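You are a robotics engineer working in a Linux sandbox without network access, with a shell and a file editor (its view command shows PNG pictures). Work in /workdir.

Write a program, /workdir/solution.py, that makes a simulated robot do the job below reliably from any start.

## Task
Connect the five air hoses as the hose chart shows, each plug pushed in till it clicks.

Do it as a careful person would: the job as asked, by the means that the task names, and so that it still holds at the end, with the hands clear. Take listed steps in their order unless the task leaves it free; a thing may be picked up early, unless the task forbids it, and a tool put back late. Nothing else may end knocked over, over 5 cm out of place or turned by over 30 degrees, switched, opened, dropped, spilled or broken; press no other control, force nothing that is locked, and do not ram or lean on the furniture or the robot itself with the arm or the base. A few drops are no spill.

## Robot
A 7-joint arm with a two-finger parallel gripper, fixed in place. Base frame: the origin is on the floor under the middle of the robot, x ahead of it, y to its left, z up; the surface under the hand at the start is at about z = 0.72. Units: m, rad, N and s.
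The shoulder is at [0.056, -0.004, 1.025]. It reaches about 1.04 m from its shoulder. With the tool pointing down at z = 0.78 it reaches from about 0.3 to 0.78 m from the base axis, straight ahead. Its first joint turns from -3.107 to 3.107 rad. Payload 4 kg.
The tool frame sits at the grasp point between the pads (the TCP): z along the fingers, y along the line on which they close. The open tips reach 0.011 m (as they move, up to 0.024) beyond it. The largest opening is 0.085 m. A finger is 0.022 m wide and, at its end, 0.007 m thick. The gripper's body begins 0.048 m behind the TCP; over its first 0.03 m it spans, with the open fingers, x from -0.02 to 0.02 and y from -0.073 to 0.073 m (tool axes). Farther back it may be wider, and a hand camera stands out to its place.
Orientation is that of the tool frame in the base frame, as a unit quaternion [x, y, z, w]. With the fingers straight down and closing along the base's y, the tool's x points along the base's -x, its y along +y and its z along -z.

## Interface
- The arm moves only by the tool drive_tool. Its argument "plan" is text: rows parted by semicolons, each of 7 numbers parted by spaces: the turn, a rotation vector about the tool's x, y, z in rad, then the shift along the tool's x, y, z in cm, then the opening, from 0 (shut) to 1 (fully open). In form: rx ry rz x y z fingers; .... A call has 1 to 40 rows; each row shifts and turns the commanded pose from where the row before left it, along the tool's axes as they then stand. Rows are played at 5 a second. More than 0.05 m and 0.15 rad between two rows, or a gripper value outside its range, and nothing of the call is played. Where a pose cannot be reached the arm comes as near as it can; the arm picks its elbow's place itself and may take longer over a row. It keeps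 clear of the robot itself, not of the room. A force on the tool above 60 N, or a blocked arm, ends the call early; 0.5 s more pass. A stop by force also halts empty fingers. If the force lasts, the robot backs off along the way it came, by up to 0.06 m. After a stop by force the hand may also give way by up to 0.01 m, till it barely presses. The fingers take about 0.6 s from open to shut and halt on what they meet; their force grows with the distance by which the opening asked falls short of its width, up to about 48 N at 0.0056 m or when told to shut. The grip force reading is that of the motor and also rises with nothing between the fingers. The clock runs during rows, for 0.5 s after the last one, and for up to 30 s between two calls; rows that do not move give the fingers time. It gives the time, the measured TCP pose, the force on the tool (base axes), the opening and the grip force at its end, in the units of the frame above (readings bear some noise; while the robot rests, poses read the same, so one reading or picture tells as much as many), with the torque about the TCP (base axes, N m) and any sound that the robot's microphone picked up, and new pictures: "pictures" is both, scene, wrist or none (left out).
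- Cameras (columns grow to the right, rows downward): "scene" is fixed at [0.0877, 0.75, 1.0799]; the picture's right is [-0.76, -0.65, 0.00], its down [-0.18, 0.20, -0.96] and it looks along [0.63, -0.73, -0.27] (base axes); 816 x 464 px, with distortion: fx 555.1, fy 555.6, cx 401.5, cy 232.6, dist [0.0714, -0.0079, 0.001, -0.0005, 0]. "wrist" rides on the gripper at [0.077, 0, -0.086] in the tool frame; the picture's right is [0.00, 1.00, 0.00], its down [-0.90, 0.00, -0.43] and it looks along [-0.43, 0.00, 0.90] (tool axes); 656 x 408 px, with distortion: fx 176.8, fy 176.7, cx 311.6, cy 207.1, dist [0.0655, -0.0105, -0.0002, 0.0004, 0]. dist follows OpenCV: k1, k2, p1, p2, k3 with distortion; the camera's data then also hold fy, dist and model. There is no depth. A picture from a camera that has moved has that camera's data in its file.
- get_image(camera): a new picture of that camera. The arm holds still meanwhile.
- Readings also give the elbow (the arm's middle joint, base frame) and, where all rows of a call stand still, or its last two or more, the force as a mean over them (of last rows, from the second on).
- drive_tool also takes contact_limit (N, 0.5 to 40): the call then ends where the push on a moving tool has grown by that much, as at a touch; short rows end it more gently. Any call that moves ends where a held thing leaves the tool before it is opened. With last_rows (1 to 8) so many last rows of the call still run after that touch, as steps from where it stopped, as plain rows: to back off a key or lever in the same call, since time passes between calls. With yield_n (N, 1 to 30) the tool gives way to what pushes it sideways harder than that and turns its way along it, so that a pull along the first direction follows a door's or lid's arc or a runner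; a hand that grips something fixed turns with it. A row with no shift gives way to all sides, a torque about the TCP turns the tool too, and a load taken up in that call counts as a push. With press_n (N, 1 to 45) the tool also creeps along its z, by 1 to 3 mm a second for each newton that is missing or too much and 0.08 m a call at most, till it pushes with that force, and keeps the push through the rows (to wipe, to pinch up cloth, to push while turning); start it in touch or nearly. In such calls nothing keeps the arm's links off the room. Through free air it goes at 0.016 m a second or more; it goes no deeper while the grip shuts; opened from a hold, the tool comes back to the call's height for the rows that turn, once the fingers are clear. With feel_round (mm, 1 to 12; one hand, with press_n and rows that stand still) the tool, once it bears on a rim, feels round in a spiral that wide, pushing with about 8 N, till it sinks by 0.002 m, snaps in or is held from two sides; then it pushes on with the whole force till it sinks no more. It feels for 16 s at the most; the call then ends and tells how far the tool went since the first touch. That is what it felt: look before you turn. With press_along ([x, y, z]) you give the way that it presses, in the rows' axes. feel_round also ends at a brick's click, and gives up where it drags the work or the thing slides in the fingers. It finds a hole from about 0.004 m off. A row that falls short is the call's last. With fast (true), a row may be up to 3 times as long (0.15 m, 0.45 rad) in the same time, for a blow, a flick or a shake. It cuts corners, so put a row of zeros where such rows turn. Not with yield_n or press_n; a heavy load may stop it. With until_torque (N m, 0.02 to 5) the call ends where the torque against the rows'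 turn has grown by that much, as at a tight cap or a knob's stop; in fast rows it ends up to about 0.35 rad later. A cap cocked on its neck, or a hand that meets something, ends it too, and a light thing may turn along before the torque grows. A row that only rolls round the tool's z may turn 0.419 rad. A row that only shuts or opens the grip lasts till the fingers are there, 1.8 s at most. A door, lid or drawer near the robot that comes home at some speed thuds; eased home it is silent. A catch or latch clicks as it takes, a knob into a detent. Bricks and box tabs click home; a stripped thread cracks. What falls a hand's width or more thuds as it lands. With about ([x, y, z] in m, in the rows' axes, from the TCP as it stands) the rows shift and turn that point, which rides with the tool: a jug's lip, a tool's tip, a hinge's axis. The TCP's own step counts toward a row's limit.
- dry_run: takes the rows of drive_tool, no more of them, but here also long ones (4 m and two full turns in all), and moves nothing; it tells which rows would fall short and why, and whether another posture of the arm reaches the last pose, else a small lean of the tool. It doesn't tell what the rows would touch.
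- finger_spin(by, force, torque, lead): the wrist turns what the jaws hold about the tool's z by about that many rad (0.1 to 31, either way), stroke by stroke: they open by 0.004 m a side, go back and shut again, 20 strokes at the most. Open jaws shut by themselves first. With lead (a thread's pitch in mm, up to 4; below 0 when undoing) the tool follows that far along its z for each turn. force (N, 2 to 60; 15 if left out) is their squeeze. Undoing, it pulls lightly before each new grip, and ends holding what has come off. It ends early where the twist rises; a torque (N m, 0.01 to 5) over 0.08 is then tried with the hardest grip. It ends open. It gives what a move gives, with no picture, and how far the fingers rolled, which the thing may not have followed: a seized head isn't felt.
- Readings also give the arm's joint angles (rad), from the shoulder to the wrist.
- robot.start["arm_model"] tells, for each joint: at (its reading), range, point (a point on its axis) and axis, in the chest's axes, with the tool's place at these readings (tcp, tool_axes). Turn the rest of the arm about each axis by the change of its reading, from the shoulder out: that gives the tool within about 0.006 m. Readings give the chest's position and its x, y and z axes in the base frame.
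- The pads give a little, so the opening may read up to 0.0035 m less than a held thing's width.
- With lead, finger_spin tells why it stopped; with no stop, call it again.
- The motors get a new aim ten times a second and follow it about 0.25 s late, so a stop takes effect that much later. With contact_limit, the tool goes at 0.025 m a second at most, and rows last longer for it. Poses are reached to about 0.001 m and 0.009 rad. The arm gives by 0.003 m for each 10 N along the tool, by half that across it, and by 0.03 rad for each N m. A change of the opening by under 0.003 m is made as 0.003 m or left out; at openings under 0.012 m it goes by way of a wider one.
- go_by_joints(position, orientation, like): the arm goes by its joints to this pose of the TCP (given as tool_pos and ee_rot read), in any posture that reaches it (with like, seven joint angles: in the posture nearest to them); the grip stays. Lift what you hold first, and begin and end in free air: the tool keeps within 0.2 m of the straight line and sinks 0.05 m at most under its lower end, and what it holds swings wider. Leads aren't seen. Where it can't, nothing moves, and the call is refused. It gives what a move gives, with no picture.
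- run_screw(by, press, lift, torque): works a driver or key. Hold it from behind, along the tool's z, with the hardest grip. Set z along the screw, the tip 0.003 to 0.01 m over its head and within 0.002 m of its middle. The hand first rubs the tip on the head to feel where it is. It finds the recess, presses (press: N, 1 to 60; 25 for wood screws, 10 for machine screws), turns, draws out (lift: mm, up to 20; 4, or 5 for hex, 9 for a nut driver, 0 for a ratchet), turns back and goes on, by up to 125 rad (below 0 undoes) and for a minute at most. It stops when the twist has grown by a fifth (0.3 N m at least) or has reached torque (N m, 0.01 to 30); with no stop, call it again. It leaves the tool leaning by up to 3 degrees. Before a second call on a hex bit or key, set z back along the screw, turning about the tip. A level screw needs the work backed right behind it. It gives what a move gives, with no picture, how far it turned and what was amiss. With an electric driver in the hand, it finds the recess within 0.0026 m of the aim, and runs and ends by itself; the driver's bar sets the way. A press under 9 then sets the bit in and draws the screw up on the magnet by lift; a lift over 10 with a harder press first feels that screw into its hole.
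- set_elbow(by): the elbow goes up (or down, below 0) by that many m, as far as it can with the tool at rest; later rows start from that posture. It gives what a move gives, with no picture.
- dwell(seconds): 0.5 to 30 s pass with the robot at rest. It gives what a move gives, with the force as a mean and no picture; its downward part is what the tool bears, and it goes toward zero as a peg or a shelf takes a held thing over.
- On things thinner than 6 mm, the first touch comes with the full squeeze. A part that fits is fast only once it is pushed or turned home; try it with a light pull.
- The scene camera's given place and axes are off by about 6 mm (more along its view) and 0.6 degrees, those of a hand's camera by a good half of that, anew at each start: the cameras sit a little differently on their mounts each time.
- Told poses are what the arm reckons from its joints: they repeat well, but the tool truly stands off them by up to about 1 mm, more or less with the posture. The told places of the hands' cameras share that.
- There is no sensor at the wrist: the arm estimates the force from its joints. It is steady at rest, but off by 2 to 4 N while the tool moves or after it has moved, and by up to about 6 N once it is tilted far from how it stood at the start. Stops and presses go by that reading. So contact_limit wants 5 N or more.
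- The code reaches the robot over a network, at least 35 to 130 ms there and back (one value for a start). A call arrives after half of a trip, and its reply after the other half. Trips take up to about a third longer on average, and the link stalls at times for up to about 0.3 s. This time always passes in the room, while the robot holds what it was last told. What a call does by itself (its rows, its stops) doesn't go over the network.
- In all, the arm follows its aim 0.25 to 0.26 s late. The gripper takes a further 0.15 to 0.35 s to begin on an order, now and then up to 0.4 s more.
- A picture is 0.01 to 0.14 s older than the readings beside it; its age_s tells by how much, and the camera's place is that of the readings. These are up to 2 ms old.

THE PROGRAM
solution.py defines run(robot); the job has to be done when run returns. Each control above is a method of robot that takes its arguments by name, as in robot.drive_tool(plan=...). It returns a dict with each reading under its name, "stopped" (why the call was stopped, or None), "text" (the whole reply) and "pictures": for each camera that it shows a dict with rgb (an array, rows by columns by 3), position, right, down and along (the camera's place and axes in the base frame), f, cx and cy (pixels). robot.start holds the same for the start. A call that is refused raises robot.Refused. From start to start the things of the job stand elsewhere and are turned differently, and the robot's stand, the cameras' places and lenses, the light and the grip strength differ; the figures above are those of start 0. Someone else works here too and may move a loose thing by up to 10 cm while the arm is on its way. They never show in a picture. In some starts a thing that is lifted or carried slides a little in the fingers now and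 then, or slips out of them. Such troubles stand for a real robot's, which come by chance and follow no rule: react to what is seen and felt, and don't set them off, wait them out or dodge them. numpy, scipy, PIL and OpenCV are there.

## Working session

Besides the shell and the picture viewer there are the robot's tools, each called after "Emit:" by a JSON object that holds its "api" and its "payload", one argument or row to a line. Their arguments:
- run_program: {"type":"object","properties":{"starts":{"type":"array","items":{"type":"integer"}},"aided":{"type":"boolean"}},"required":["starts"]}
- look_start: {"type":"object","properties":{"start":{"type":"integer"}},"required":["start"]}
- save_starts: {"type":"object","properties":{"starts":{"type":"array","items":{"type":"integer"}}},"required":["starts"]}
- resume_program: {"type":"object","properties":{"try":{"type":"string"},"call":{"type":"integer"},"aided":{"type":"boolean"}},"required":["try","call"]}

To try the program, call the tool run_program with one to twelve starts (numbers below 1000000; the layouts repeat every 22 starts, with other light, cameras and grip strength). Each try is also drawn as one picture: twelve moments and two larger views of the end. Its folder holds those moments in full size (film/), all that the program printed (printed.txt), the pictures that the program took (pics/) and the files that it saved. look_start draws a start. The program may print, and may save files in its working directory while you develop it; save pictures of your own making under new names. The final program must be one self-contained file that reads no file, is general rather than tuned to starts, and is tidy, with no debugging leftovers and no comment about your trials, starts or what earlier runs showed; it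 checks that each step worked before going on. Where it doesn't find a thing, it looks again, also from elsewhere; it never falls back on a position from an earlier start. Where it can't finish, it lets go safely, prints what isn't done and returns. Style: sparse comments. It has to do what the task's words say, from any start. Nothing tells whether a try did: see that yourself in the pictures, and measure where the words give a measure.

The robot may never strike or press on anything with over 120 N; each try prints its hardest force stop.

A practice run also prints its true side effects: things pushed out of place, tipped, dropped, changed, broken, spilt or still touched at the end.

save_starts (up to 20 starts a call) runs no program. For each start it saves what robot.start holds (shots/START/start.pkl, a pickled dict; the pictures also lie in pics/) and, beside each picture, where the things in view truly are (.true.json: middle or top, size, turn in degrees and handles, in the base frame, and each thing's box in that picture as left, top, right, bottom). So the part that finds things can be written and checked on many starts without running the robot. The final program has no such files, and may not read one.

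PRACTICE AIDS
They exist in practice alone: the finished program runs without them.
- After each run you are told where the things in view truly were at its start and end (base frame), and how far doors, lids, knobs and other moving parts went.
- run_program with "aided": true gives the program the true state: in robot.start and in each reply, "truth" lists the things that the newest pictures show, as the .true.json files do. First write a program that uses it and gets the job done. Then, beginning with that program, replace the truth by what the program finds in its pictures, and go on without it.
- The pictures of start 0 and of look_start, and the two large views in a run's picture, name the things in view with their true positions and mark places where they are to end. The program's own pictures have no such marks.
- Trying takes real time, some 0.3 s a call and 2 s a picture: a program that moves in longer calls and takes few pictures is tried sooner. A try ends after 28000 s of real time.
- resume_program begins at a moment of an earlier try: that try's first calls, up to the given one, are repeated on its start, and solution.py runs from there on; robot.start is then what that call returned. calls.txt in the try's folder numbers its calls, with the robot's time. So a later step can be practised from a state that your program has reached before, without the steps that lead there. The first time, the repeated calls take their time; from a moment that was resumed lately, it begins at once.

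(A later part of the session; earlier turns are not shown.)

View /workdir/v/sc0.png

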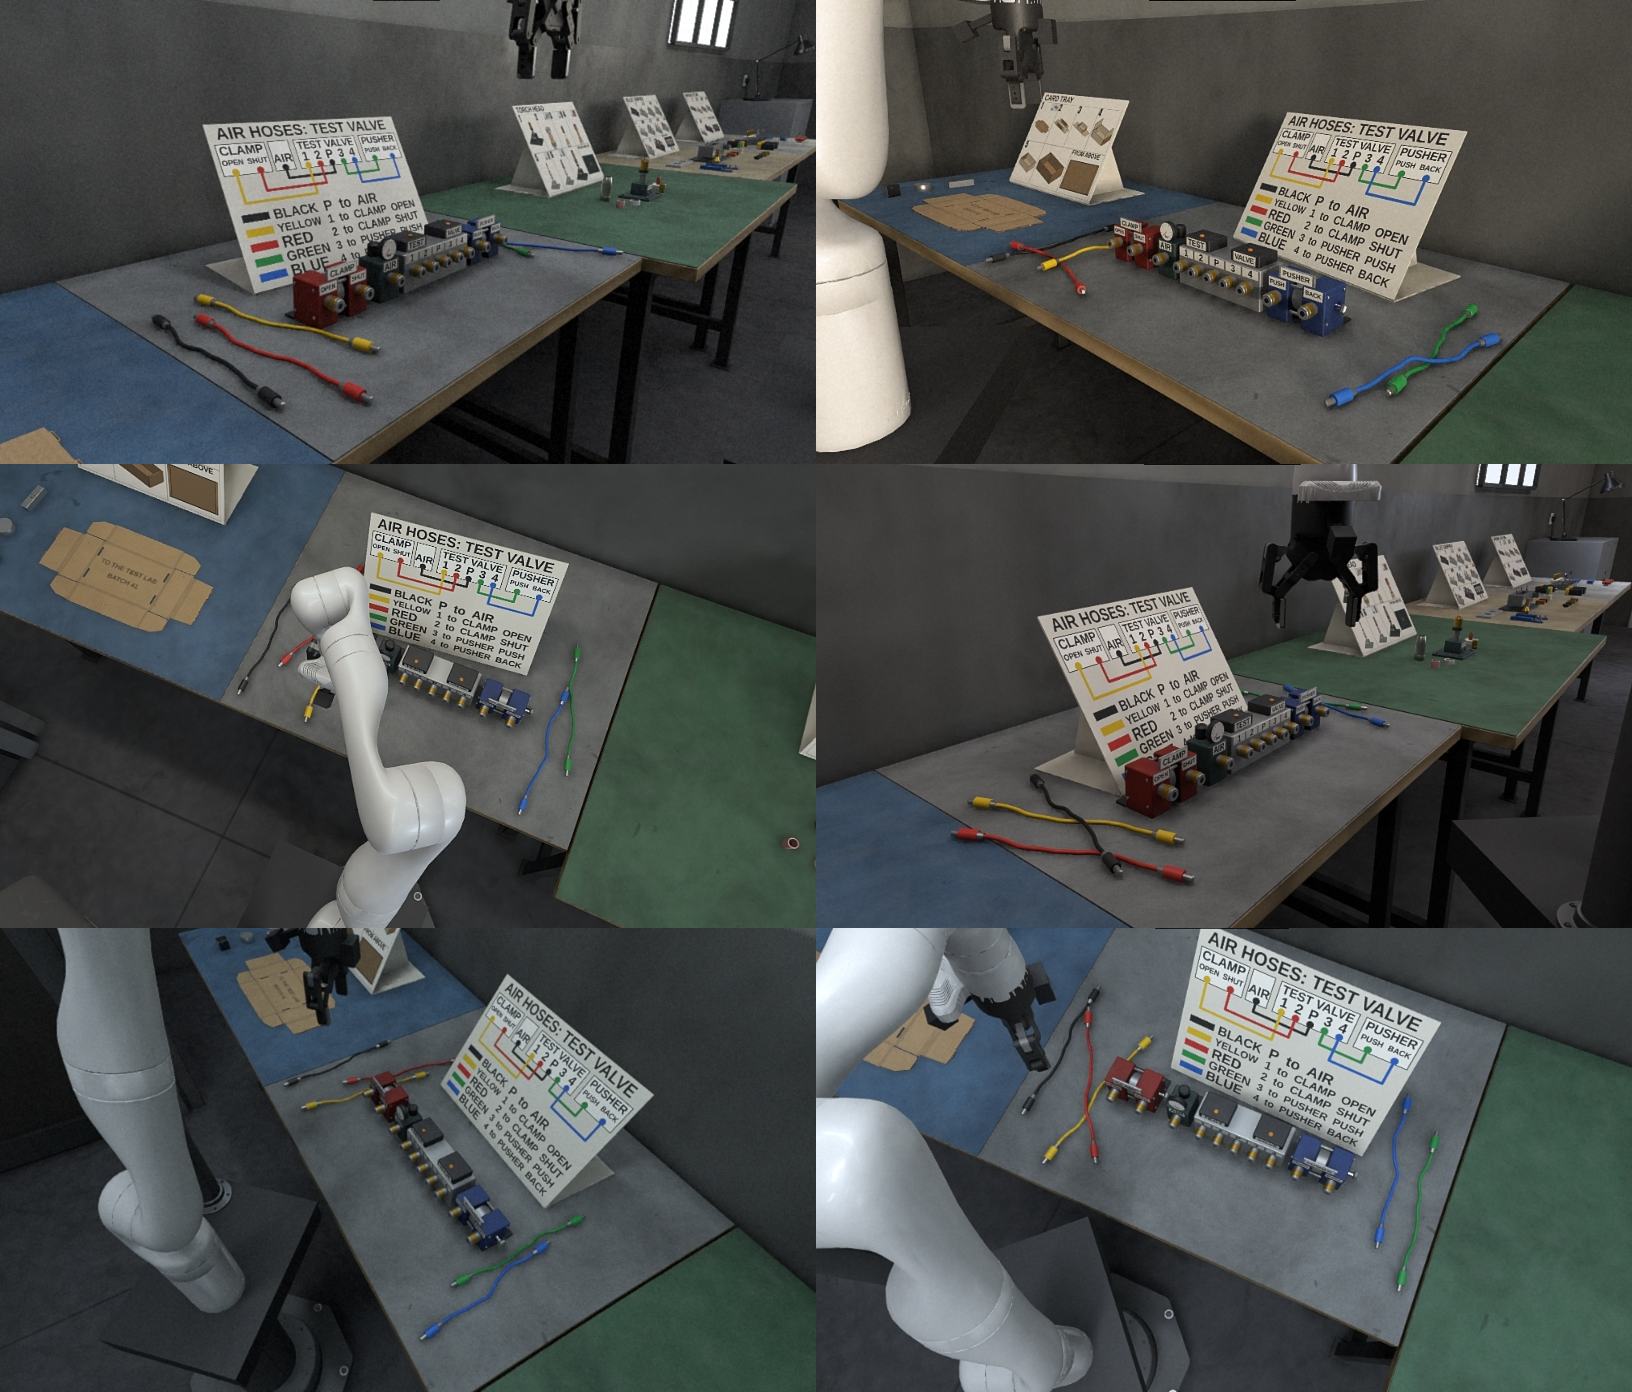

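View /workdir/v/sc1.png

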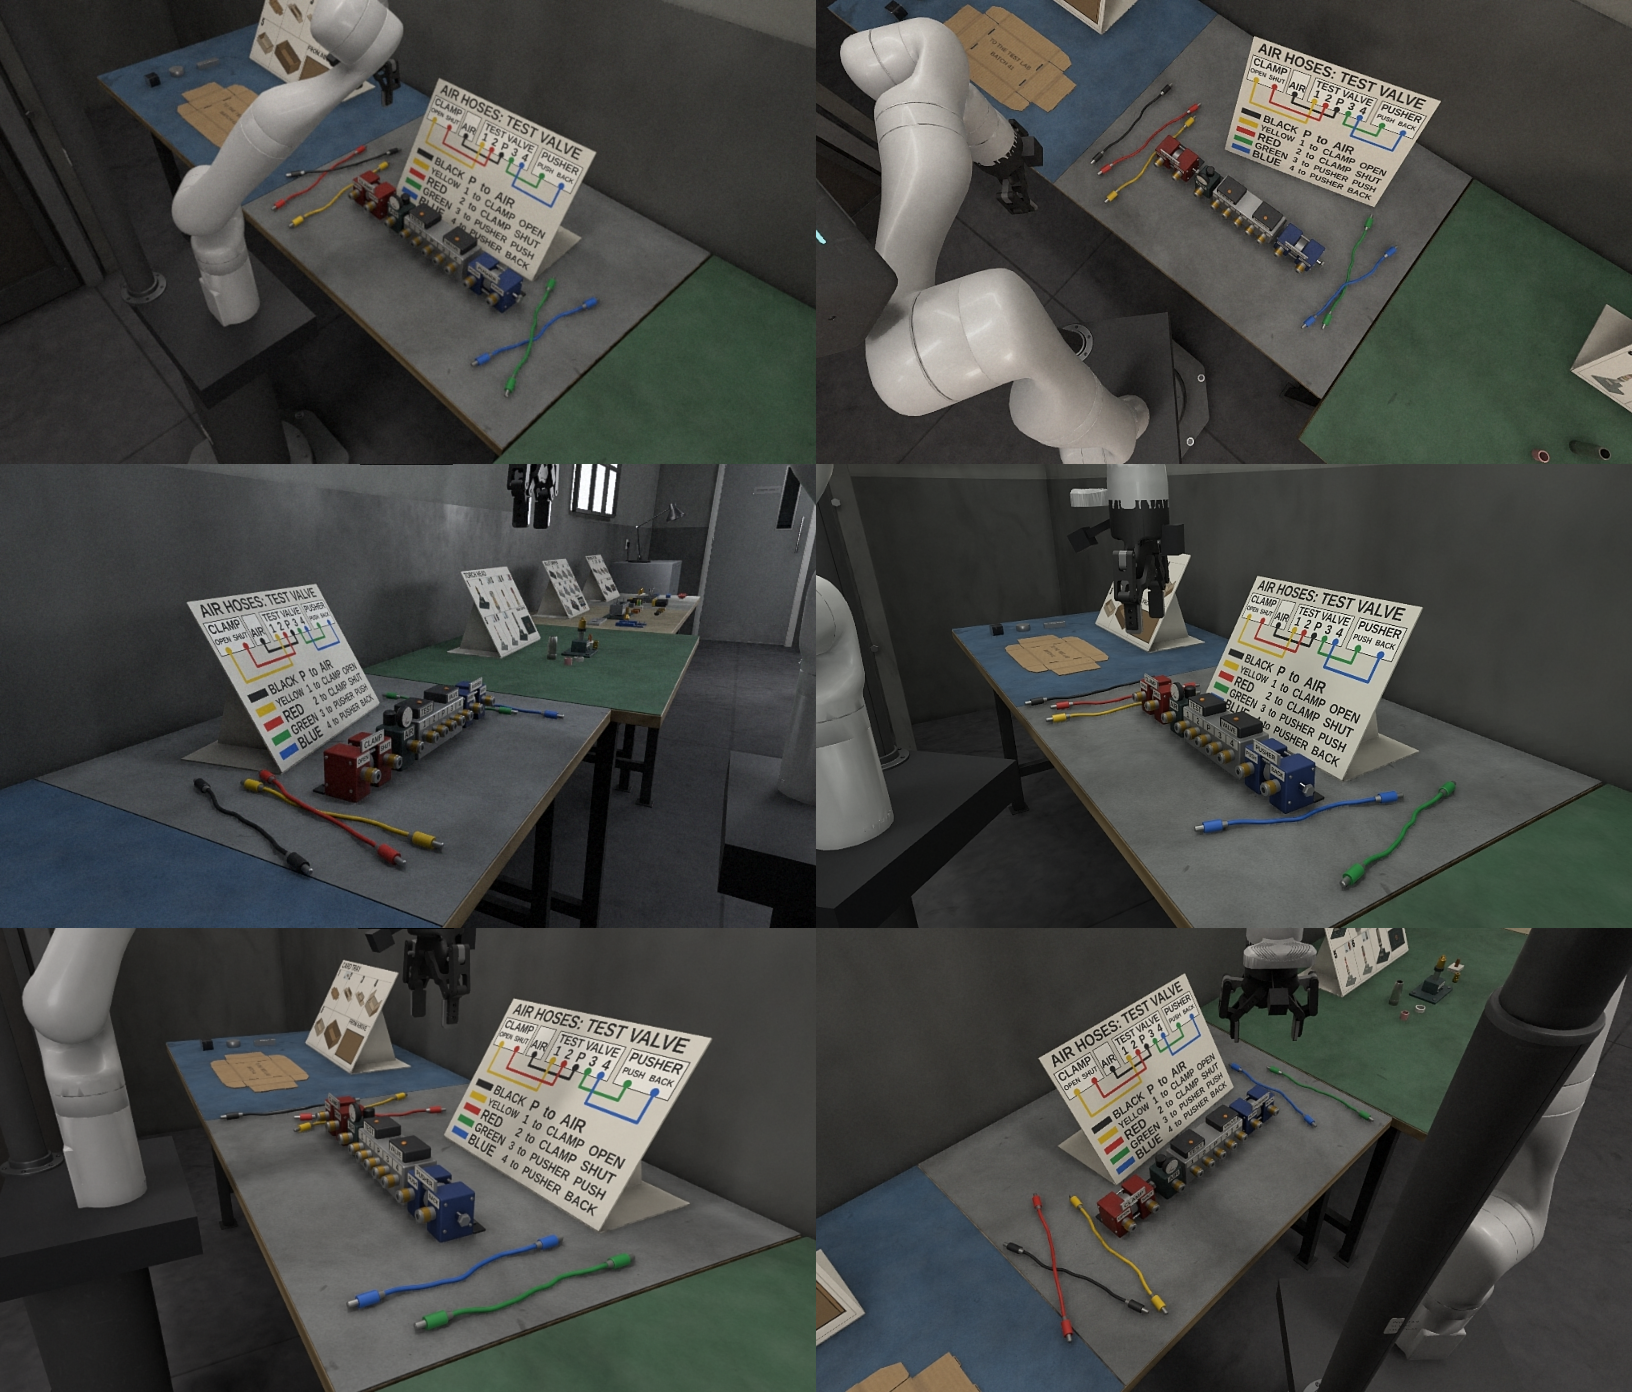

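View /workdir/v/sc2.png

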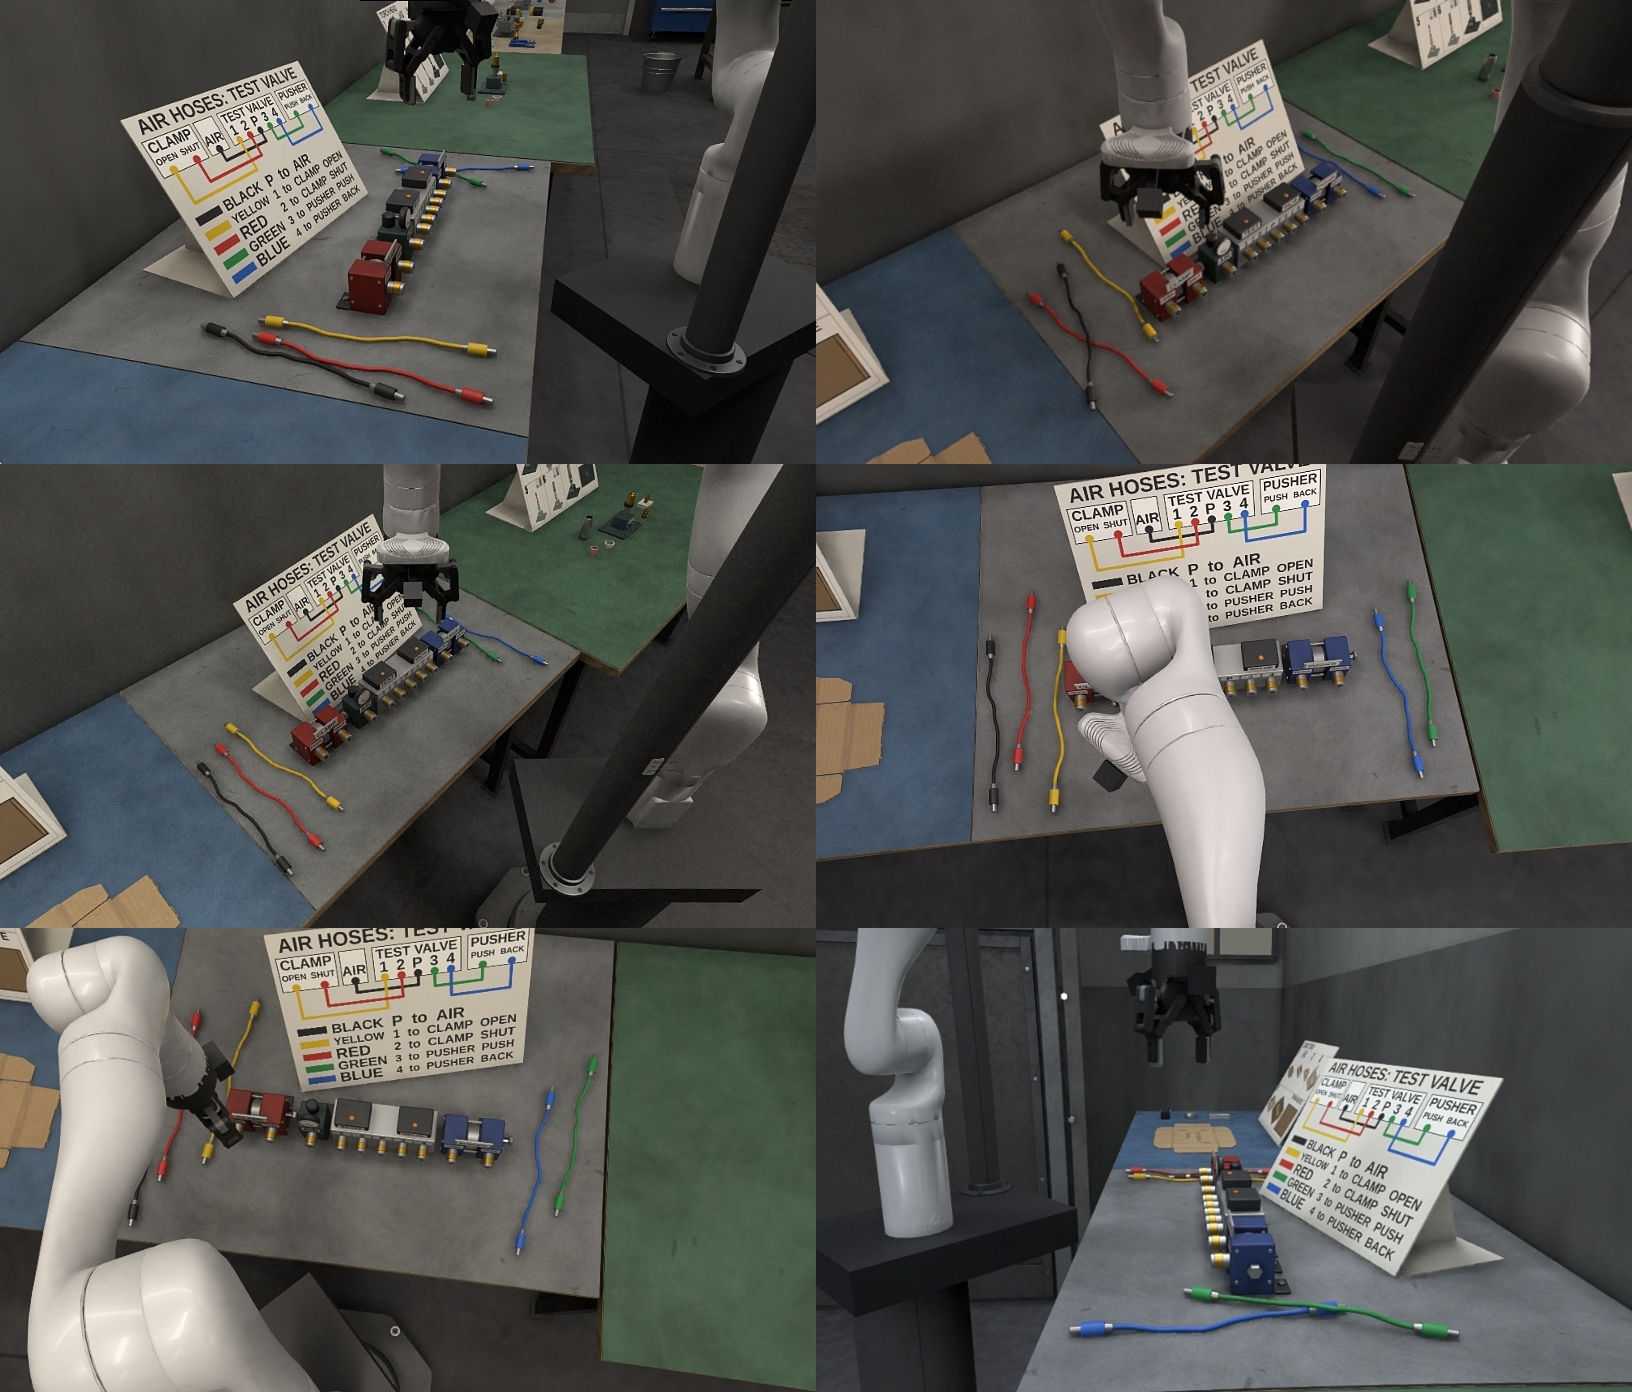

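```bash
cd /workdir; python3 -c "
import pickle,json,numpy as np
for i in range(20):
    d=pickle.load(open(f'shots/{i}/start.pkl','rb'))
    print(i,d['tool_pos'],d['ee_rot'],d['joint angles'],d['chest position'])
    w=d['pictures']['wrist'];s=d['pictures']['scene']
    print('   wrist',w['f'],w['cx'],w['cy'],w['rgb'].shape,w['position'],w['along'],' scene',s['position'],s['f'])
    T={}
    for c in ('scene','wrist'):
        for t in json.load(open(f'shots/{i}/pics/000_{c}.true.json'))['things']:
            T[(t['name'],tuple(t['centre']))]=t
    print('   ',' | '.join(f\"{k[0].split()[0][:3]} {k[1][0]:.2f},{k[1][1]:.2f},{k[1][2]:.3f} {t.get('yaw')}\" for k,t in sorted(T.items()) if 'plug' in k[0]))
    print('   ',set(k[0] for k in T if 'hose' not in k[0]))
"
```

```text
0 [0.4585, 0.0435, 1.0813] [0.001, 1.0, 0.001, 0.001] [-0.744, 0.675, -1.604, 1.475, 0.679, 1.663, 2.347] [-0.0, -0.0, 1.0248]
   wrist 176.8 311.6 207.1 (408, 656, 3) [0.3818 0.0431 1.1673] [ 0.4324  0.0014 -0.9017]  scene [0.0877 0.75   1.0799] 555.1
    bla 0.56,0.42,0.727 -93.0 | bla 0.84,0.41,0.727 87.0 | blu 0.49,-0.37,0.728 -65.0 | gre 0.61,-0.24,0.727 -106.0 | red 0.50,0.35,0.727 -88.0 | red 0.79,0.36,0.727 92.0 | yel 0.57,0.27,0.727 -79.0 | yel 0.86,0.32,0.727 101.0
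    set()
1 [0.1301, 0.4342, 1.0353] [0.0, 1.0, 0.0, 0.0] [1.403, 0.328, -0.005, 1.496, 0.002, 1.319, 1.733] [-0.0001, 0.0, 1.0248]
   wrist 176.8 311.6 207.1 (408, 656, 3) [0.0539 0.4345 1.1216] [ 0.4284 -0.0017 -0.9036]  scene [ 0.4085 -0.5378  1.1104] 576.1
    bla 0.02,0.54,0.727 -44.0 | bla 0.21,0.74,0.727 137.0 | blu 0.57,0.05,0.727 122.0 | blu 0.81,0.19,0.727 -62.0 | gre 0.64,0.07,0.727 -42.0 | gre 0.83,0.28,0.727 139.0 | red 0.03,0.61,0.728 47.0 | red 0.21,0.38,0.728 -162.0 | yel 0.12,0.49,0.728 -59.0 | yel 0.32,0.72,0.728 146.0
    set()
2 [0.4707, 0.1676, 1.0281] [0.0, 1.0, 0.0, 0.0] [-0.201, 0.49, -0.925, 1.478, 0.394, 1.368, 2.396] [0.0001, 0.0001, 1.0248]
   wrist 176.8 311.6 207.1 (408, 656, 3) [0.3935 0.1674 1.1142] [ 4.312e-01  4.000e-04 -9.023e-01]  scene [ 0.1506 -0.0752  2.0869] 613.3
    bla 0.44,0.46,0.727 -90.0 | bla 0.72,0.46,0.727 90.0 | blu 0.44,-0.24,0.727 -91.0 | blu 0.71,-0.24,0.727 89.0 | gre 0.56,-0.30,0.727 -76.0 | gre 0.83,-0.23,0.727 104.0 | red 0.54,0.40,0.727 -108.0 | red 0.83,0.33,0.727 83.0 | yel 0.44,0.29,0.727 -79.0
    set()
3 [0.2206, 0.403, 1.0107] [-0.001, 1.0, 0.0, -0.001] [1.175, 0.332, -0.019, 1.571, 0.007, 1.239, 1.948] [0.0002, 0.0001, 1.0247]
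   wrist 176.8 311.6 207.1 (408, 656, 3) [0.1439 0.4034 1.0969] [ 0.4277  0.0016 -0.904 ]  scene [-0.4984  0.6071  1.1418] 579.2
    bla 0.13,0.67,0.728 -63.0 | bla 0.37,0.80,0.728 119.0 | blu 0.57,0.16,0.728 -55.0 | blu 0.82,0.29,0.728 111.0 | gre 0.67,0.17,0.727 -29.0 | gre 0.81,0.41,0.727 152.0 | red 0.10,0.59,0.727 -30.0 | red 0.22,0.86,0.727 162.0 | yel 0.18,0.60,0.727 -30.0 | yel 0.30,0.87,0.727 158.0
    set()
4 [0.1593, 0.4314, 1.071] [0.0, 1.0, 0.0, 0.0] [1.367, 0.318, 0.037, 1.395, -0.01, 1.429, 1.81] [-0.0, 0.0, 1.0251]
   wrist 176.8 311.6 207.1 (408, 656, 3) [0.0824 0.4313 1.1569] [ 4.322e-01  6.000e-04 -9.018e-01]  scene [ 0.474  -0.226   1.5649] 457.6
    bla -0.04,0.54,0.727 -42.0 | bla 0.14,0.75,0.727 138.0 | blu 0.45,0.03,0.727 -39.0 | blu 0.62,0.24,0.727 141.0 | gre 0.48,0.14,0.727 -46.0 | gre 0.69,0.33,0.727 133.0 | red 0.10,0.59,0.727 -58.0 | red 0.36,0.74,0.727 122.0 | yel 0.04,0.48,0.727 -53.0 | yel 0.27,0.66,0.727 127.0
    set()
5 [0.2069, 0.3999, 1.0597] [-0.001, 1.0, 0.001, -0.001] [1.201, 0.283, -0.017, 1.478, 0.002, 1.381, 1.925] [-0.0, 0.0001, 1.0247]
   wrist 176.8 311.6 207.1 (408, 656, 3) [0.1304 0.4    1.1462] [ 4.281e-01  7.000e-04 -9.038e-01]  scene [ 0.2947 -0.0761  1.7747] 572.2
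    bla 0.12,0.48,0.727 -46.0 | bla 0.32,0.67,0.727 133.0 | blu 0.65,-0.01,0.727 -37.0 | blu 0.82,0.21,0.727 143.0 | gre 0.66,-0.09,0.727 -40.0 | gre 0.83,0.12,0.727 140.0 | red 0.21,0.34,0.728 168.0 | red 0.29,0.62,0.728 -19.0 | yel 0.13,0.36,0.727 -53.0 | yel 0.38,0.53,0.728 120.0
    set()
6 [0.4595, 0.0296, 1.064] [0.001, 1.0, 0.0, 0.001] [-0.775, 0.737, -1.653, 1.522, 0.738, 1.66, 2.316] [-0.0, 0.0001, 1.0248]
   wrist 176.8 311.6 207.1 (408, 656, 3) [0.3821 0.0293 1.1499] [ 0.4319  0.     -0.9019]  scene [-0.2322 -0.826   1.7017] 613.3
    bla 0.41,0.30,0.728 -120.0 | bla 0.67,0.20,0.728 80.0 | blu 0.34,-0.42,0.727 -101.0 | blu 0.61,-0.47,0.727 79.0 | gre 0.34,-0.49,0.728 -68.0 | gre 0.59,-0.39,0.728 112.0 | red 0.31,0.23,0.727 -81.0 | red 0.60,0.27,0.727 98.0 | yel 0.30,0.14,0.727 -85.0 | yel 0.60,0.17,0.727 95.0
    set()
7 [-0.027, 0.4256, 1.0768] [0.0, 1.0, 0.0, 0.0] [1.599, 0.309, -0.243, 1.398, 0.073, 1.443, 1.302] [-0.0003, 0.0001, 1.0248]
   wrist 176.8 311.6 207.1 (408, 656, 3) [-0.1041  0.425   1.1632] [ 0.4292  0.0011 -0.9032]  scene [0.2525 0.0821 1.7917] 440.0
    bla 0.01,0.65,0.727 -46.0 | bla 0.21,0.84,0.727 134.0 | blu 0.49,0.16,0.728 122.0 | blu 0.73,0.30,0.728 -58.0 | gre 0.54,0.15,0.727 -37.0 | gre 0.69,0.39,0.727 148.0 | red 0.03,0.61,0.727 -58.0 | red 0.28,0.77,0.727 122.0 | yel 0.04,0.53,0.727 -49.0 | yel 0.27,0.73,0.727 132.0
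    set()
8 [0.4473, 0.1089, 1.107] [0.001, 1.0, 0.001, 0.001] [-0.494, 0.41, -1.169, 1.398, 0.375, 1.573, 2.499] [-0.0001, 0.0, 1.0248]
   wrist 176.8 311.6 207.1 (408, 656, 3) [0.3704 0.1092 1.1932] [ 0.4322  0.0037 -0.9018]  scene [0.1919 0.9043 1.0822] 559.8
    bla 0.57,0.48,0.727 -108.0 | bla 0.83,0.39,0.727 70.0 | blu 0.48,-0.22,0.727 -94.0 | blu 0.76,-0.24,0.727 86.0 | gre 0.57,-0.20,0.727 -85.0 | gre 0.85,-0.18,0.727 95.0 | red 0.49,0.42,0.728 -106.0 | red 0.77,0.32,0.728 68.0 | yel 0.47,0.37,0.727 -92.0 | yel 0.77,0.36,0.727 88.0
    set()
9 [0.4207, 0.1768, 1.0039] [0.0, 1.0, 0.0, 0.0] [-0.014, 0.328, -0.625, 1.674, 0.202, 1.204, 2.484] [-0.0, -0.0, 1.0247]
   wrist 176.8 311.6 207.1 (408, 656, 3) [0.3442 0.1772 1.0898] [ 0.4301 -0.     -0.9028]  scene [ 0.6775 -0.5267  1.1708] 546.8
    bla 0.04,0.50,0.727 -46.0 | blu 0.52,0.11,0.727 -62.0 | blu 0.77,0.24,0.727 118.0 | gre 0.71,0.05,0.727 -31.0 | gre 0.85,0.28,0.727 149.0 | red 0.10,0.49,0.727 -55.0 | red 0.34,0.66,0.727 125.0 | yel 0.13,0.42,0.727 -52.0 | yel 0.36,0.61,0.727 129.0
    set()
10 [0.5103, -0.1876, 1.012] [-0.001, 1.0, 0.0, 0.0] [0.023, 0.503, 0.686, 1.398, -0.318, 1.353, -2.47] [0.0001, -0.0, 1.0248]
   wrist 176.8 311.6 207.1 (408, 656, 3) [ 0.4336 -0.1882  1.098 ] [ 0.4311  0.002  -0.9023]  scene [ 0.115  -0.8926  1.1568] 559.7
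    bla 0.29,0.32,0.727 -92.0 | bla 0.57,0.32,0.727 88.0 | blu 0.32,-0.39,0.727 -89.0 | blu 0.59,-0.39,0.727 91.0 | gre 0.37,-0.46,0.727 -90.0 | gre 0.65,-0.46,0.727 90.0 | red 0.44,0.25,0.728 73.0 | red 0.72,0.17,0.727 -106.0 | yel 0.41,0.19,0.727 -70.0 | yel 0.69,0.29,0.727 110.0
    set()
11 [0.3913, 0.2415, 1.1068] [0.0, 1.0, 0.0, 0.0] [0.545, 0.234, -0.108, 1.396, 0.024, 1.511, 2.489] [0.0001, 0.0, 1.0247]
   wrist 176.8 311.6 207.1 (408, 656, 3) [0.314  0.241  1.1929] [ 4.305e-01 -8.000e-04 -9.026e-01]  scene [-0.2763  0.3523  1.5451] 494.4
    bla 0.13,0.47,0.727 -29.0 | bla 0.26,0.71,0.727 153.0 | blu 0.59,0.08,0.727 -61.0 | blu 0.81,0.25,0.727 135.0 | gre 0.60,-0.05,0.727 -49.0 | gre 0.79,0.15,0.727 141.0 | red 0.09,0.58,0.727 111.0 | red 0.37,0.69,0.728 -73.0 | yel 0.13,0.43,0.727 -52.0 | yel 0.37,0.61,0.727 128.0
    set()
12 [0.2641, 0.3759, 1.0373] [0.0, 1.0, 0.0, 0.0] [1.058, 0.3, -0.017, 1.529, 0.005, 1.314, 2.066] [-0.0001, 0.0, 1.0248]
   wrist 176.8 311.6 207.1 (408, 656, 3) [0.1871 0.3754 1.1236] [ 4.306e-01 -5.000e-04 -9.026e-01]  scene [-0.3384  0.7901  1.2366] 560.7
    bla 0.10,0.55,0.727 -57.0 | bla 0.33,0.70,0.727 123.0 | blu 0.56,-0.06,0.727 -28.0 | blu 0.68,0.18,0.727 152.0 | gre 0.54,0.08,0.728 -73.0 | gre 0.81,0.16,0.728 109.0 | red 0.04,0.47,0.727 -52.0 | red 0.27,0.65,0.727 128.0 | yel 0.10,0.41,0.727 -42.0 | yel 0.30,0.63,0.727 138.0
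    set()
13 [0.215, 0.406, 1.0478] [0.0, 1.0, -0.001, 0.0] [1.168, 0.311, -0.049, 1.478, 0.016, 1.353, 1.923] [0.0001, 0.0001, 1.0247]
   wrist 176.8 311.6 207.1 (408, 656, 3) [0.1383 0.4059 1.1341] [ 0.4297 -0.0011 -0.9029]  scene [-0.2664  0.3074  1.5321] 545.7
    bla 0.13,0.54,0.727 -72.0 | bla 0.38,0.65,0.728 120.0 | blu 0.64,0.02,0.727 -46.0 | gre 0.64,-0.05,0.727 -45.0 | gre 0.84,0.15,0.727 135.0 | red 0.15,0.43,0.727 -34.0 | red 0.31,0.68,0.727 144.0 | yel 0.25,0.46,0.727 -52.0 | yel 0.47,0.66,0.727 137.0
    set()
14 [0.2276, 0.4253, 1.0585] [0.0, 1.0, 0.001, 0.0] [1.215, 0.354, 0.031, 1.381, -0.012, 1.405, 1.958] [0.0, -0.0, 1.0247]
   wrist 176.8 311.6 207.1 (408, 656, 3) [0.1511 0.4254 1.1445] [ 0.4313  0.0024 -0.9022]  scene [-0.3638  0.449   1.5339] 472.3
    bla -0.03,0.65,0.727 -47.0 | bla 0.17,0.84,0.727 133.0 | blu 0.46,0.10,0.727 -40.0 | blu 0.63,0.31,0.727 140.0 | gre 0.47,0.20,0.727 -49.0 | gre 0.68,0.39,0.727 131.0 | red 0.01,0.60,0.727 -44.0 | red 0.21,0.81,0.727 136.0 | yel 0.08,0.57,0.727 -39.0 | yel 0.27,0.80,0.727 141.0
    set()
15 [0.2488, 0.3723, 1.0304] [0.0, 1.0, -0.001, 0.0] [1.093, 0.281, -0.007, 1.578, 0.002, 1.285, 2.042] [-0.0001, 0.0001, 1.0248]
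   wrist 176.8 311.6 207.1 (408, 656, 3) [0.1723 0.3719 1.1166] [ 0.4305 -0.0013 -0.9026]  scene [0.1324 0.1989 1.7587] 613.3
    bla 0.04,0.61,0.727 -42.0 | bla 0.22,0.81,0.727 138.0 | blu 0.53,0.09,0.727 -42.0 | blu 0.72,0.30,0.727 138.0 | gre 0.59,0.10,0.727 -49.0 | gre 0.80,0.28,0.727 131.0 | red 0.11,0.62,0.727 -49.0 | red 0.34,0.82,0.727 131.0 | yel 0.10,0.53,0.727 -48.0 | yel 0.32,0.72,0.727 132.0
    set()
16 [0.2062, 0.4287, 1.0156] [0.001, 1.0, 0.0, 0.0] [1.232, 0.37, -0.01, 1.497, 0.005, 1.272, 1.897] [0.0002, 0.0001, 1.0248]
   wrist 176.8 311.6 207.1 (408, 656, 3) [0.1292 0.4283 1.1016] [ 4.320e-01 -5.000e-04 -9.018e-01]  scene [0.2388 0.051  1.7968] 613.3
    bla -0.02,0.49,0.727 -42.0 | bla 0.17,0.70,0.727 138.0 | blu 0.48,0.03,0.727 -53.0 | blu 0.70,0.20,0.727 127.0 | gre 0.58,0.04,0.727 -55.0 | gre 0.81,0.20,0.727 125.0 | red 0.06,0.53,0.727 -45.0 | red 0.27,0.74,0.727 135.0 | yel 0.14,0.51,0.727 -51.0 | yel 0.38,0.69,0.727 129.0
    set()
17 [0.3922, 0.2402, 1.0096] [0.0, 1.0, 0.0, 0.0] [0.286, 0.314, -0.45, 1.639, 0.143, 1.222, 2.375] [0.0, 0.0001, 1.0248]
   wrist 176.8 311.6 207.1 (408, 656, 3) [0.3153 0.2405 1.0958] [ 4.305e-01 -2.000e-04 -9.026e-01]  scene [ 0.9913 -0.3654  1.0699] 603.8
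    bla 0.11,0.52,0.728 -56.0 | bla 0.31,0.71,0.727 142.0 | blu 0.49,-0.00,0.727 -42.0 | blu 0.66,0.21,0.727 144.0 | gre 0.53,0.14,0.727 110.0 | gre 0.78,0.25,0.727 -62.0 | red 0.00,0.49,0.727 -50.0 | red 0.23,0.68,0.727 130.0 | yel 0.04,0.46,0.727 -51.0 | yel 0.29,0.63,0.728 122.0
    set()
18 [0.3642, 0.2517, 1.08] [-0.001, 1.0, 0.0, 0.001] [0.506, 0.213, -0.232, 1.515, 0.051, 1.419, 2.402] [-0.0002, 0.0, 1.0248]
   wrist 176.8 311.6 207.1 (408, 656, 3) [0.2869 0.2517 1.1659] [ 4.311e-01  1.000e-04 -9.023e-01]  scene [0.0787 0.061  2.1718] 613.3
    bla 0.03,0.63,0.727 -43.0 | bla 0.22,0.83,0.727 136.0 | blu 0.49,0.14,0.727 -62.0 | blu 0.73,0.27,0.727 118.0 | gre 0.52,0.00,0.727 -37.0 | gre 0.69,0.22,0.727 142.0 | red 0.03,0.46,0.727 -32.0 | red 0.20,0.70,0.727 142.0 | yel 0.06,0.55,0.728 -54.0 | yel 0.27,0.75,0.728 143.0
    set()
19 [0.4517, 0.0848, 1.0465] [0.0, 1.0, 0.0, 0.0] [-0.553, 0.435, -1.127, 1.566, 0.396, 1.395, 2.532] [-0.0001, -0.0001, 1.0248]
   wrist 176.8 311.6 207.1 (408, 656, 3) [0.3754 0.0845 1.1325] [ 4.310e-01 -2.000e-04 -9.023e-01]  scene [ 1.1519 -0.289   1.1004] 541.4
    bla 0.19,0.57,0.727 -49.0 | bla 0.40,0.75,0.727 131.0 | blu 0.58,0.12,0.727 -62.0 | blu 0.82,0.25,0.727 118.0 | gre 0.71,0.02,0.727 -43.0 | gre 0.90,0.22,0.727 137.0 | red 0.32,0.58,0.727 -44.0 | red 0.52,0.80,0.727 136.0 | yel 0.28,0.48,0.727 -43.0 | yel 0.48,0.70,0.727 137.0
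    set()
```

```bash
cd /workdir; python3 -c "
import cv2,numpy as np
a=cv2.imread('shots/1/pics/000_scene.png')[190:360,270:560]
b=cv2.imread('shots/16/pics/000_scene.png')[120:290,220:510]
c=cv2.imread('shots/17/pics/000_scene.png')[200:430,240:660]
o=np.vstack([cv2.resize(a,None,fx=4,fy=4,interpolation=cv2.INTER_CUBIC),cv2.resize(b,None,fx=4,fy=4,interpolation=cv2.INTER_CUBIC)])
cv2.imwrite('v/z.png',o)
ims=[cv2.imread(f'shots/{i}/pics/000_wrist.png') for i in range(1,7)]
print([i.shape for i in ims])
cv2.imwrite(f'v/w.png',np.vstack([np.hstack(ims[k:k+2]) for k in (0,2,4)]))
"
```

```text
[(408, 656, 3), (408, 656, 3), (408, 656, 3), (408, 656, 3), (408, 656, 3), (408, 656, 3)]
```

Emit:
{"api": "save_starts", "payload": {
  "starts": [20,21,22,23,44,45]
}}

```text
shots/20: start.pkl, pics/000_scene.true.json, pics/000_wrist.true.json
shots/21: start.pkl, pics/000_scene.true.json, pics/000_wrist.true.json
shots/22: start.pkl, pics/000_scene.true.json, pics/000_wrist.true.json
shots/23: start.pkl, pics/000_scene.true.json, pics/000_wrist.true.json
shots/44: start.pkl, pics/000_scene.true.json, pics/000_wrist.true.json
shots/45: start.pkl, pics/000_scene.true.json, pics/000_wrist.true.json
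```

View /workdir/v/z.png

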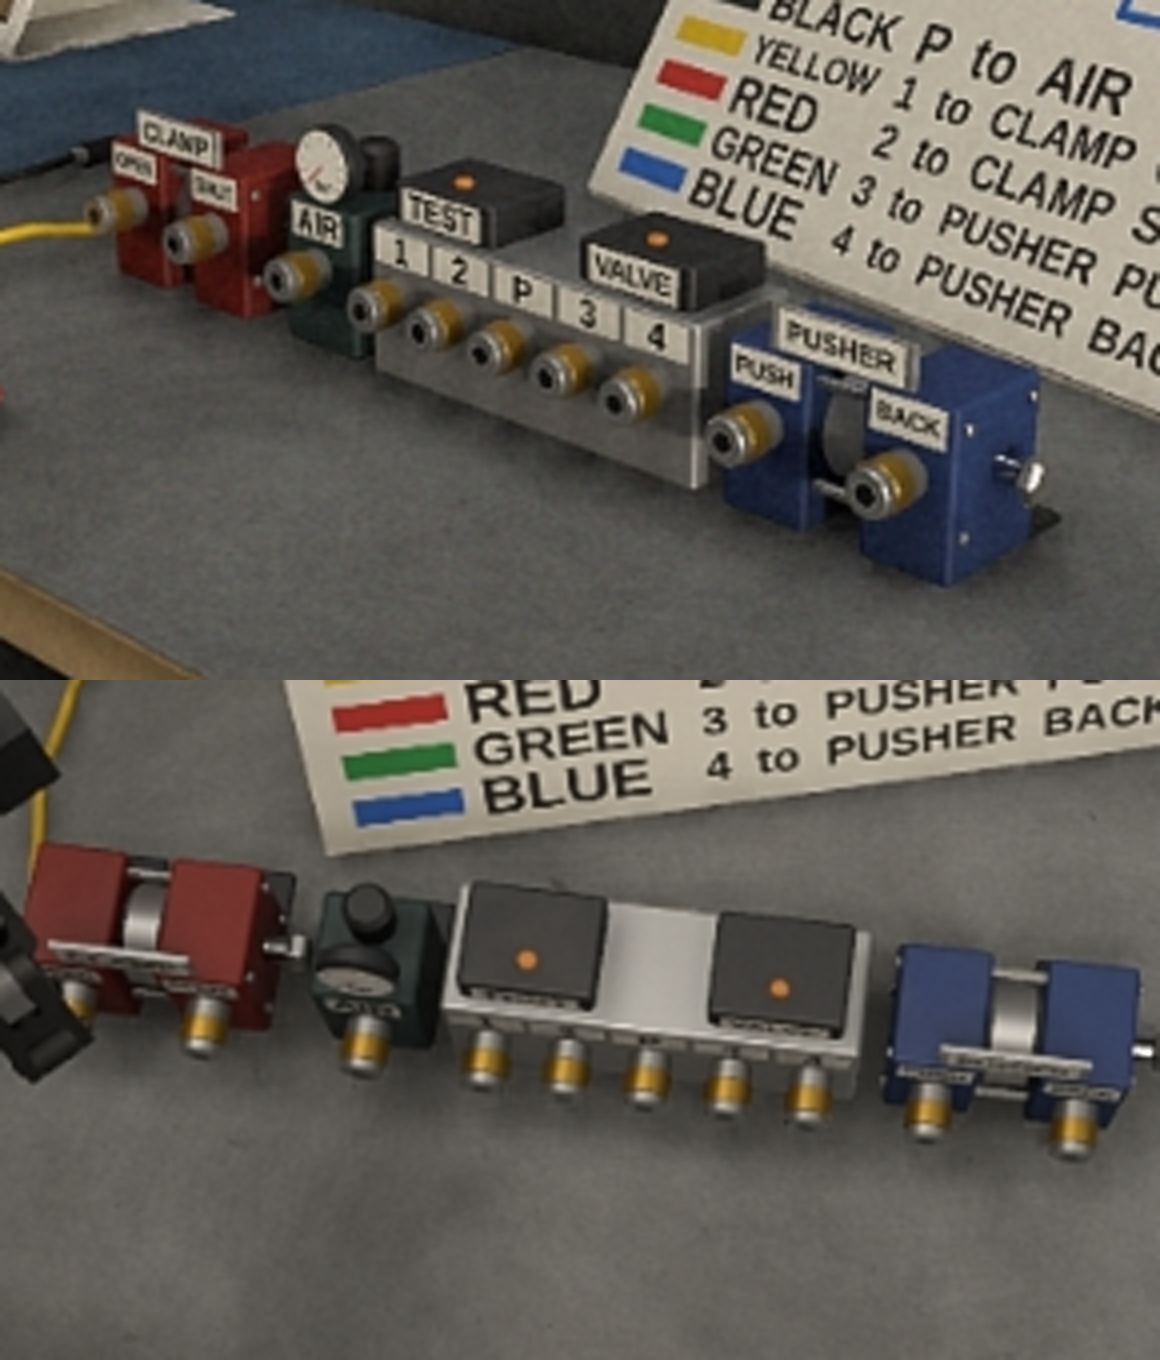

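View /workdir/v/w.png

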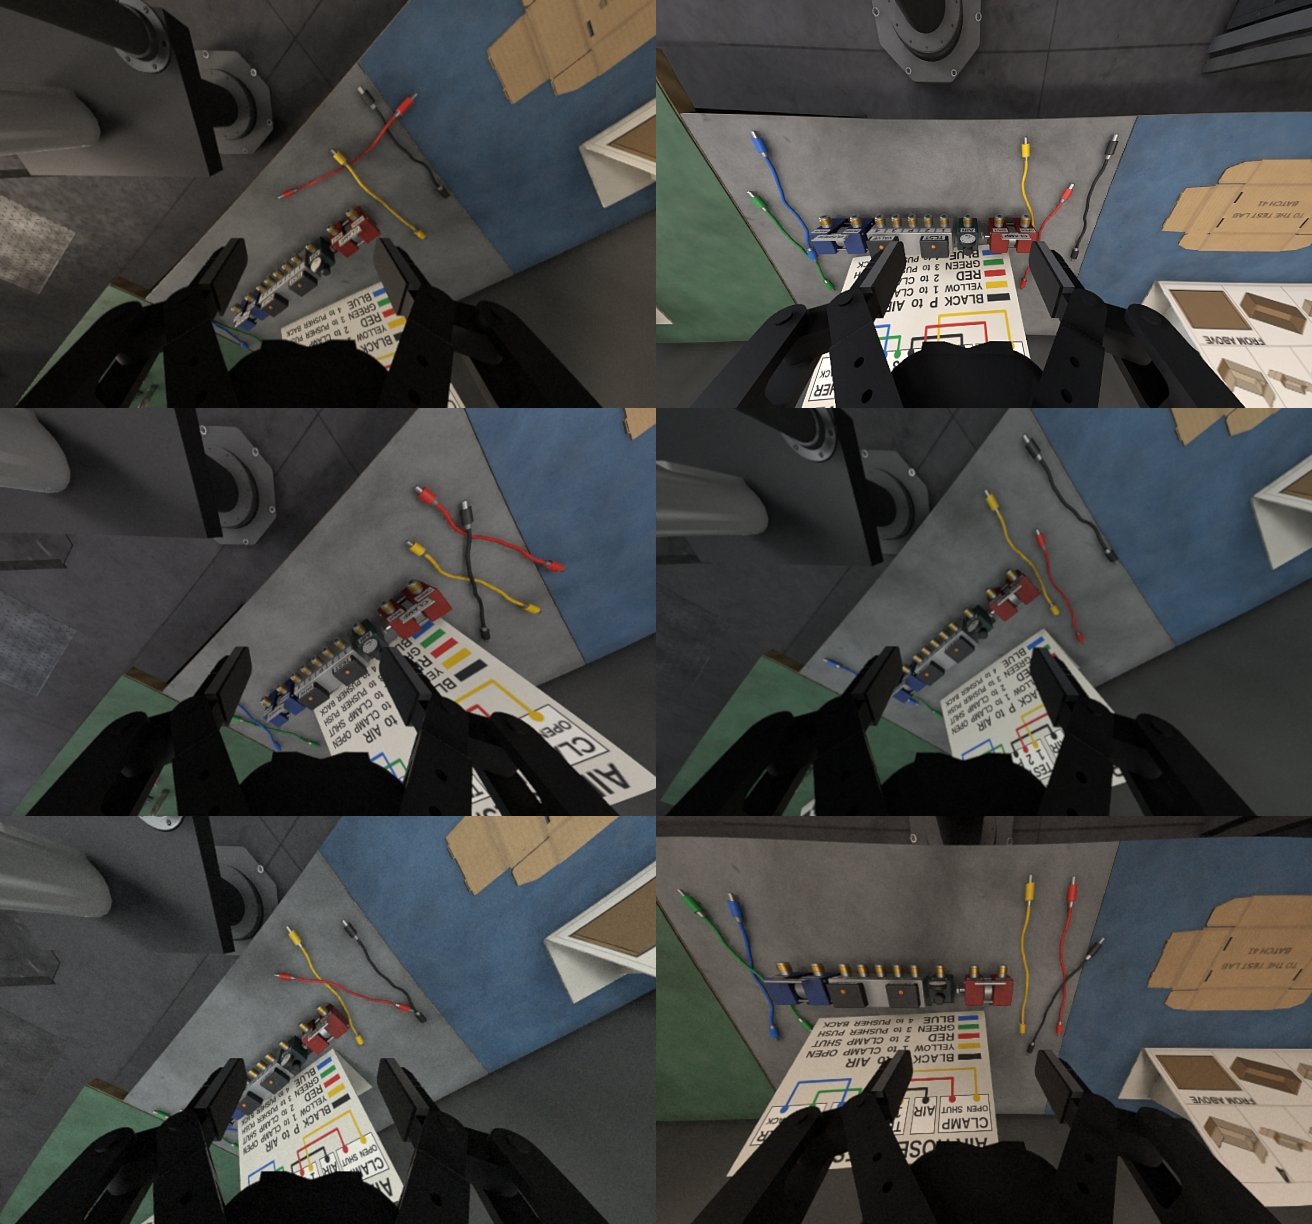

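```bash
cd /workdir; cat > lib.py <<'EOF'
import numpy as np, cv2, pickle, json
from scipy.spatial.transform import Rotation as Rot
def K(p): return np.array([[p['f'],0,p['cx']],[0,p['fy'],p['cy']],[0,0,1.]])
def Rc(p):
    R=np.array([p['right'],p['down'],p['along']],float).T
    u,_,v=np.linalg.svd(R); return u@v
def proj(p,X):
    X=np.asarray(X,float).reshape(-1,3)
    c=(X-p['position'])@Rc(p)
    return cv2.projectPoints(c,np.zeros(3),np.zeros(3),K(p),np.array(p['dist'],float))[0].reshape(-1,2)
def ray(p,uv):
    uv=np.asarray(uv,float).reshape(-1,1,2)
    n=cv2.undistortPointsIter(uv,K(p),np.array(p['dist'],float),None,None,(3,50,1e-9)).reshape(-1,2)
    d=np.c_[n,np.ones(len(n))]@Rc(p).T
    return d/np.linalg.norm(d,axis=1,keepdims=True)
def onz(p,uv,z):
    d=ray(p,uv); return p['position']+d*((z-p['position'][2])/d[:,2])[:,None]
def ortho(p,z,x0,x1,y0,y1,res=0.001):
    xs=np.arange(x1,x0,-res); ys=np.arange(y1,y0,-res)
    X,Y=np.meshgrid(xs,ys,indexing='ij')
    uv=proj(p,np.c_[X.ravel(),Y.ravel(),np.full(X.size,z)]).astype(np.float32).reshape(*X.shape,2)
    return cv2.remap(p['rgb'],uv[...,0],uv[...,1],cv2.INTER_CUBIC)
def save(n,im): cv2.imwrite(n,np.ascontiguousarray(im[...,::-1]))
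EOF
python3 -c "
from lib import *
d=pickle.load(open('shots/2/start.pkl','rb'))
p=d['pictures']['wrist']
print(onz(p,[[170,220],[199,219],[225,218],[290,218],[309,219],[342,218],[370,217]],0.755).round(3))
print(onz(p,[[100,115],[400,117]],0.72).round(3))
"
cat > solution.py <<'EOF'
import numpy as np, pickle
from scipy.spatial.transform import Rotation as Rot
LOG=[]
def tool(yaw,pitch=0.0):
    return Rot.from_euler('z',yaw)*Rot.from_euler('y',np.pi-pitch)
class A:
    def __init__(s,robot):
        s.r=robot; s.last=robot.start; s.g=1.0
    def pose(s): return np.array(s.last['tool_pos']),Rot.from_quat(s.last['ee_rot'])
    def go(s,p,R,g=None,pictures=None,**kw):
        if g is not None: s.g=g
        p0,R0=s.pose(); p=np.array(p,float)
        rv=(R0.inv()*R).as_rotvec()
        n=int(max(1,np.ceil(np.linalg.norm(p-p0)/0.04),np.ceil(np.linalg.norm(rv)/0.14)))
        rows=[]
        for k in range(n):
            Rk=R0*Rot.from_rotvec(rv*k/n)
            d=Rk.inv().apply((p-p0)/n)*100
            rows.append(' '.join('%.5f'%v for v in [*(rv/n),*d,s.g]))
        rows.append('0 0 0 0 0 0 %.3f'%s.g)
        if pictures: kw['pictures']=pictures
        s.last=s.r.drive_tool(plan=';'.join(rows),**kw)
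        p1,R1=s.pose()
        print('go',p.round(4),'err',((p1-p)*1000).round(1),np.round((R.inv()*R1).as_rotvec(),4),s.last['joint angles'],s.last['contact_force'],s.last['stopped'],s.last['time'])
        LOG.append(dict(s.last))
        return s.last
def run(robot):
    a=A(robot)
    for p,yaw,pit in [((0.5,0.05,1.0),0,0),((0.55,0.2,0.88),0,0),((0.55,0.05,0.88),0,0),((0.55,-0.1,0.88),0,0),
                      ((0.56,-0.12,0.80),0,0.6),((0.56,0.0,0.80),0,0.6),((0.56,0.1,0.80),0,0.6),((0.56,0.18,0.80),0,0.6),
                      ((0.55,0.18,0.77),0,0),((0.55,0.05,0.77),0,0),((0.55,-0.1,0.77),0,0),((0.62,-0.1,0.85),0,0),((0.62,0.05,0.85),0,0),((0.62,0.18,0.85),0,0),
                      ((0.48,0.29,0.78),0,0),((0.49,0.29,0.745),0,0),((0.48,0.46,0.8),0,0),((0.49,0.46,0.745),0,0),((0.48,0.2,0.9),0,0)]:
        a.go(p,tool(yaw,pit),pictures='wrist')
    print(a.last['text'])
    for g in (0.5,0.3,0.18,0.0):
        a.go((0.48,0.2,0.9),tool(0,0),g=g)
        a.go((0.48,0.2,0.9),tool(0,0),g=g,pictures='wrist')
        print(g,a.last['gripper_width'],a.last['grasp_force'])
    r=robot.dry_run(plan='0 0 0 -40 0 0 1; 0 0 0 -20 0 0 1'); print(r)
    r=robot.dry_run(plan='0 0 3 0 0 0 1; 0 0 3 0 0 0 1'); print(r)
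    r=robot.dry_run(plan='0 0 -3 0 0 0 1'); print(r)
    r=robot.get_image(camera='scene'); print({k:(v if k!='pictures' else v.keys()) for k,v in r.items()})
    pickle.dump(LOG,open('log.pkl','wb'))
EOF
```

```text
[[ 0.597 -0.151  0.755]
 [ 0.595 -0.088  0.755]
 [ 0.592 -0.03   0.755]
 [ 0.593  0.117  0.755]
 [ 0.596  0.161  0.755]
 [ 0.593  0.238  0.755]
 [ 0.591  0.302  0.755]]
[[ 0.39  -0.227  0.72 ]
 [ 0.388  0.339  0.72 ]]
```

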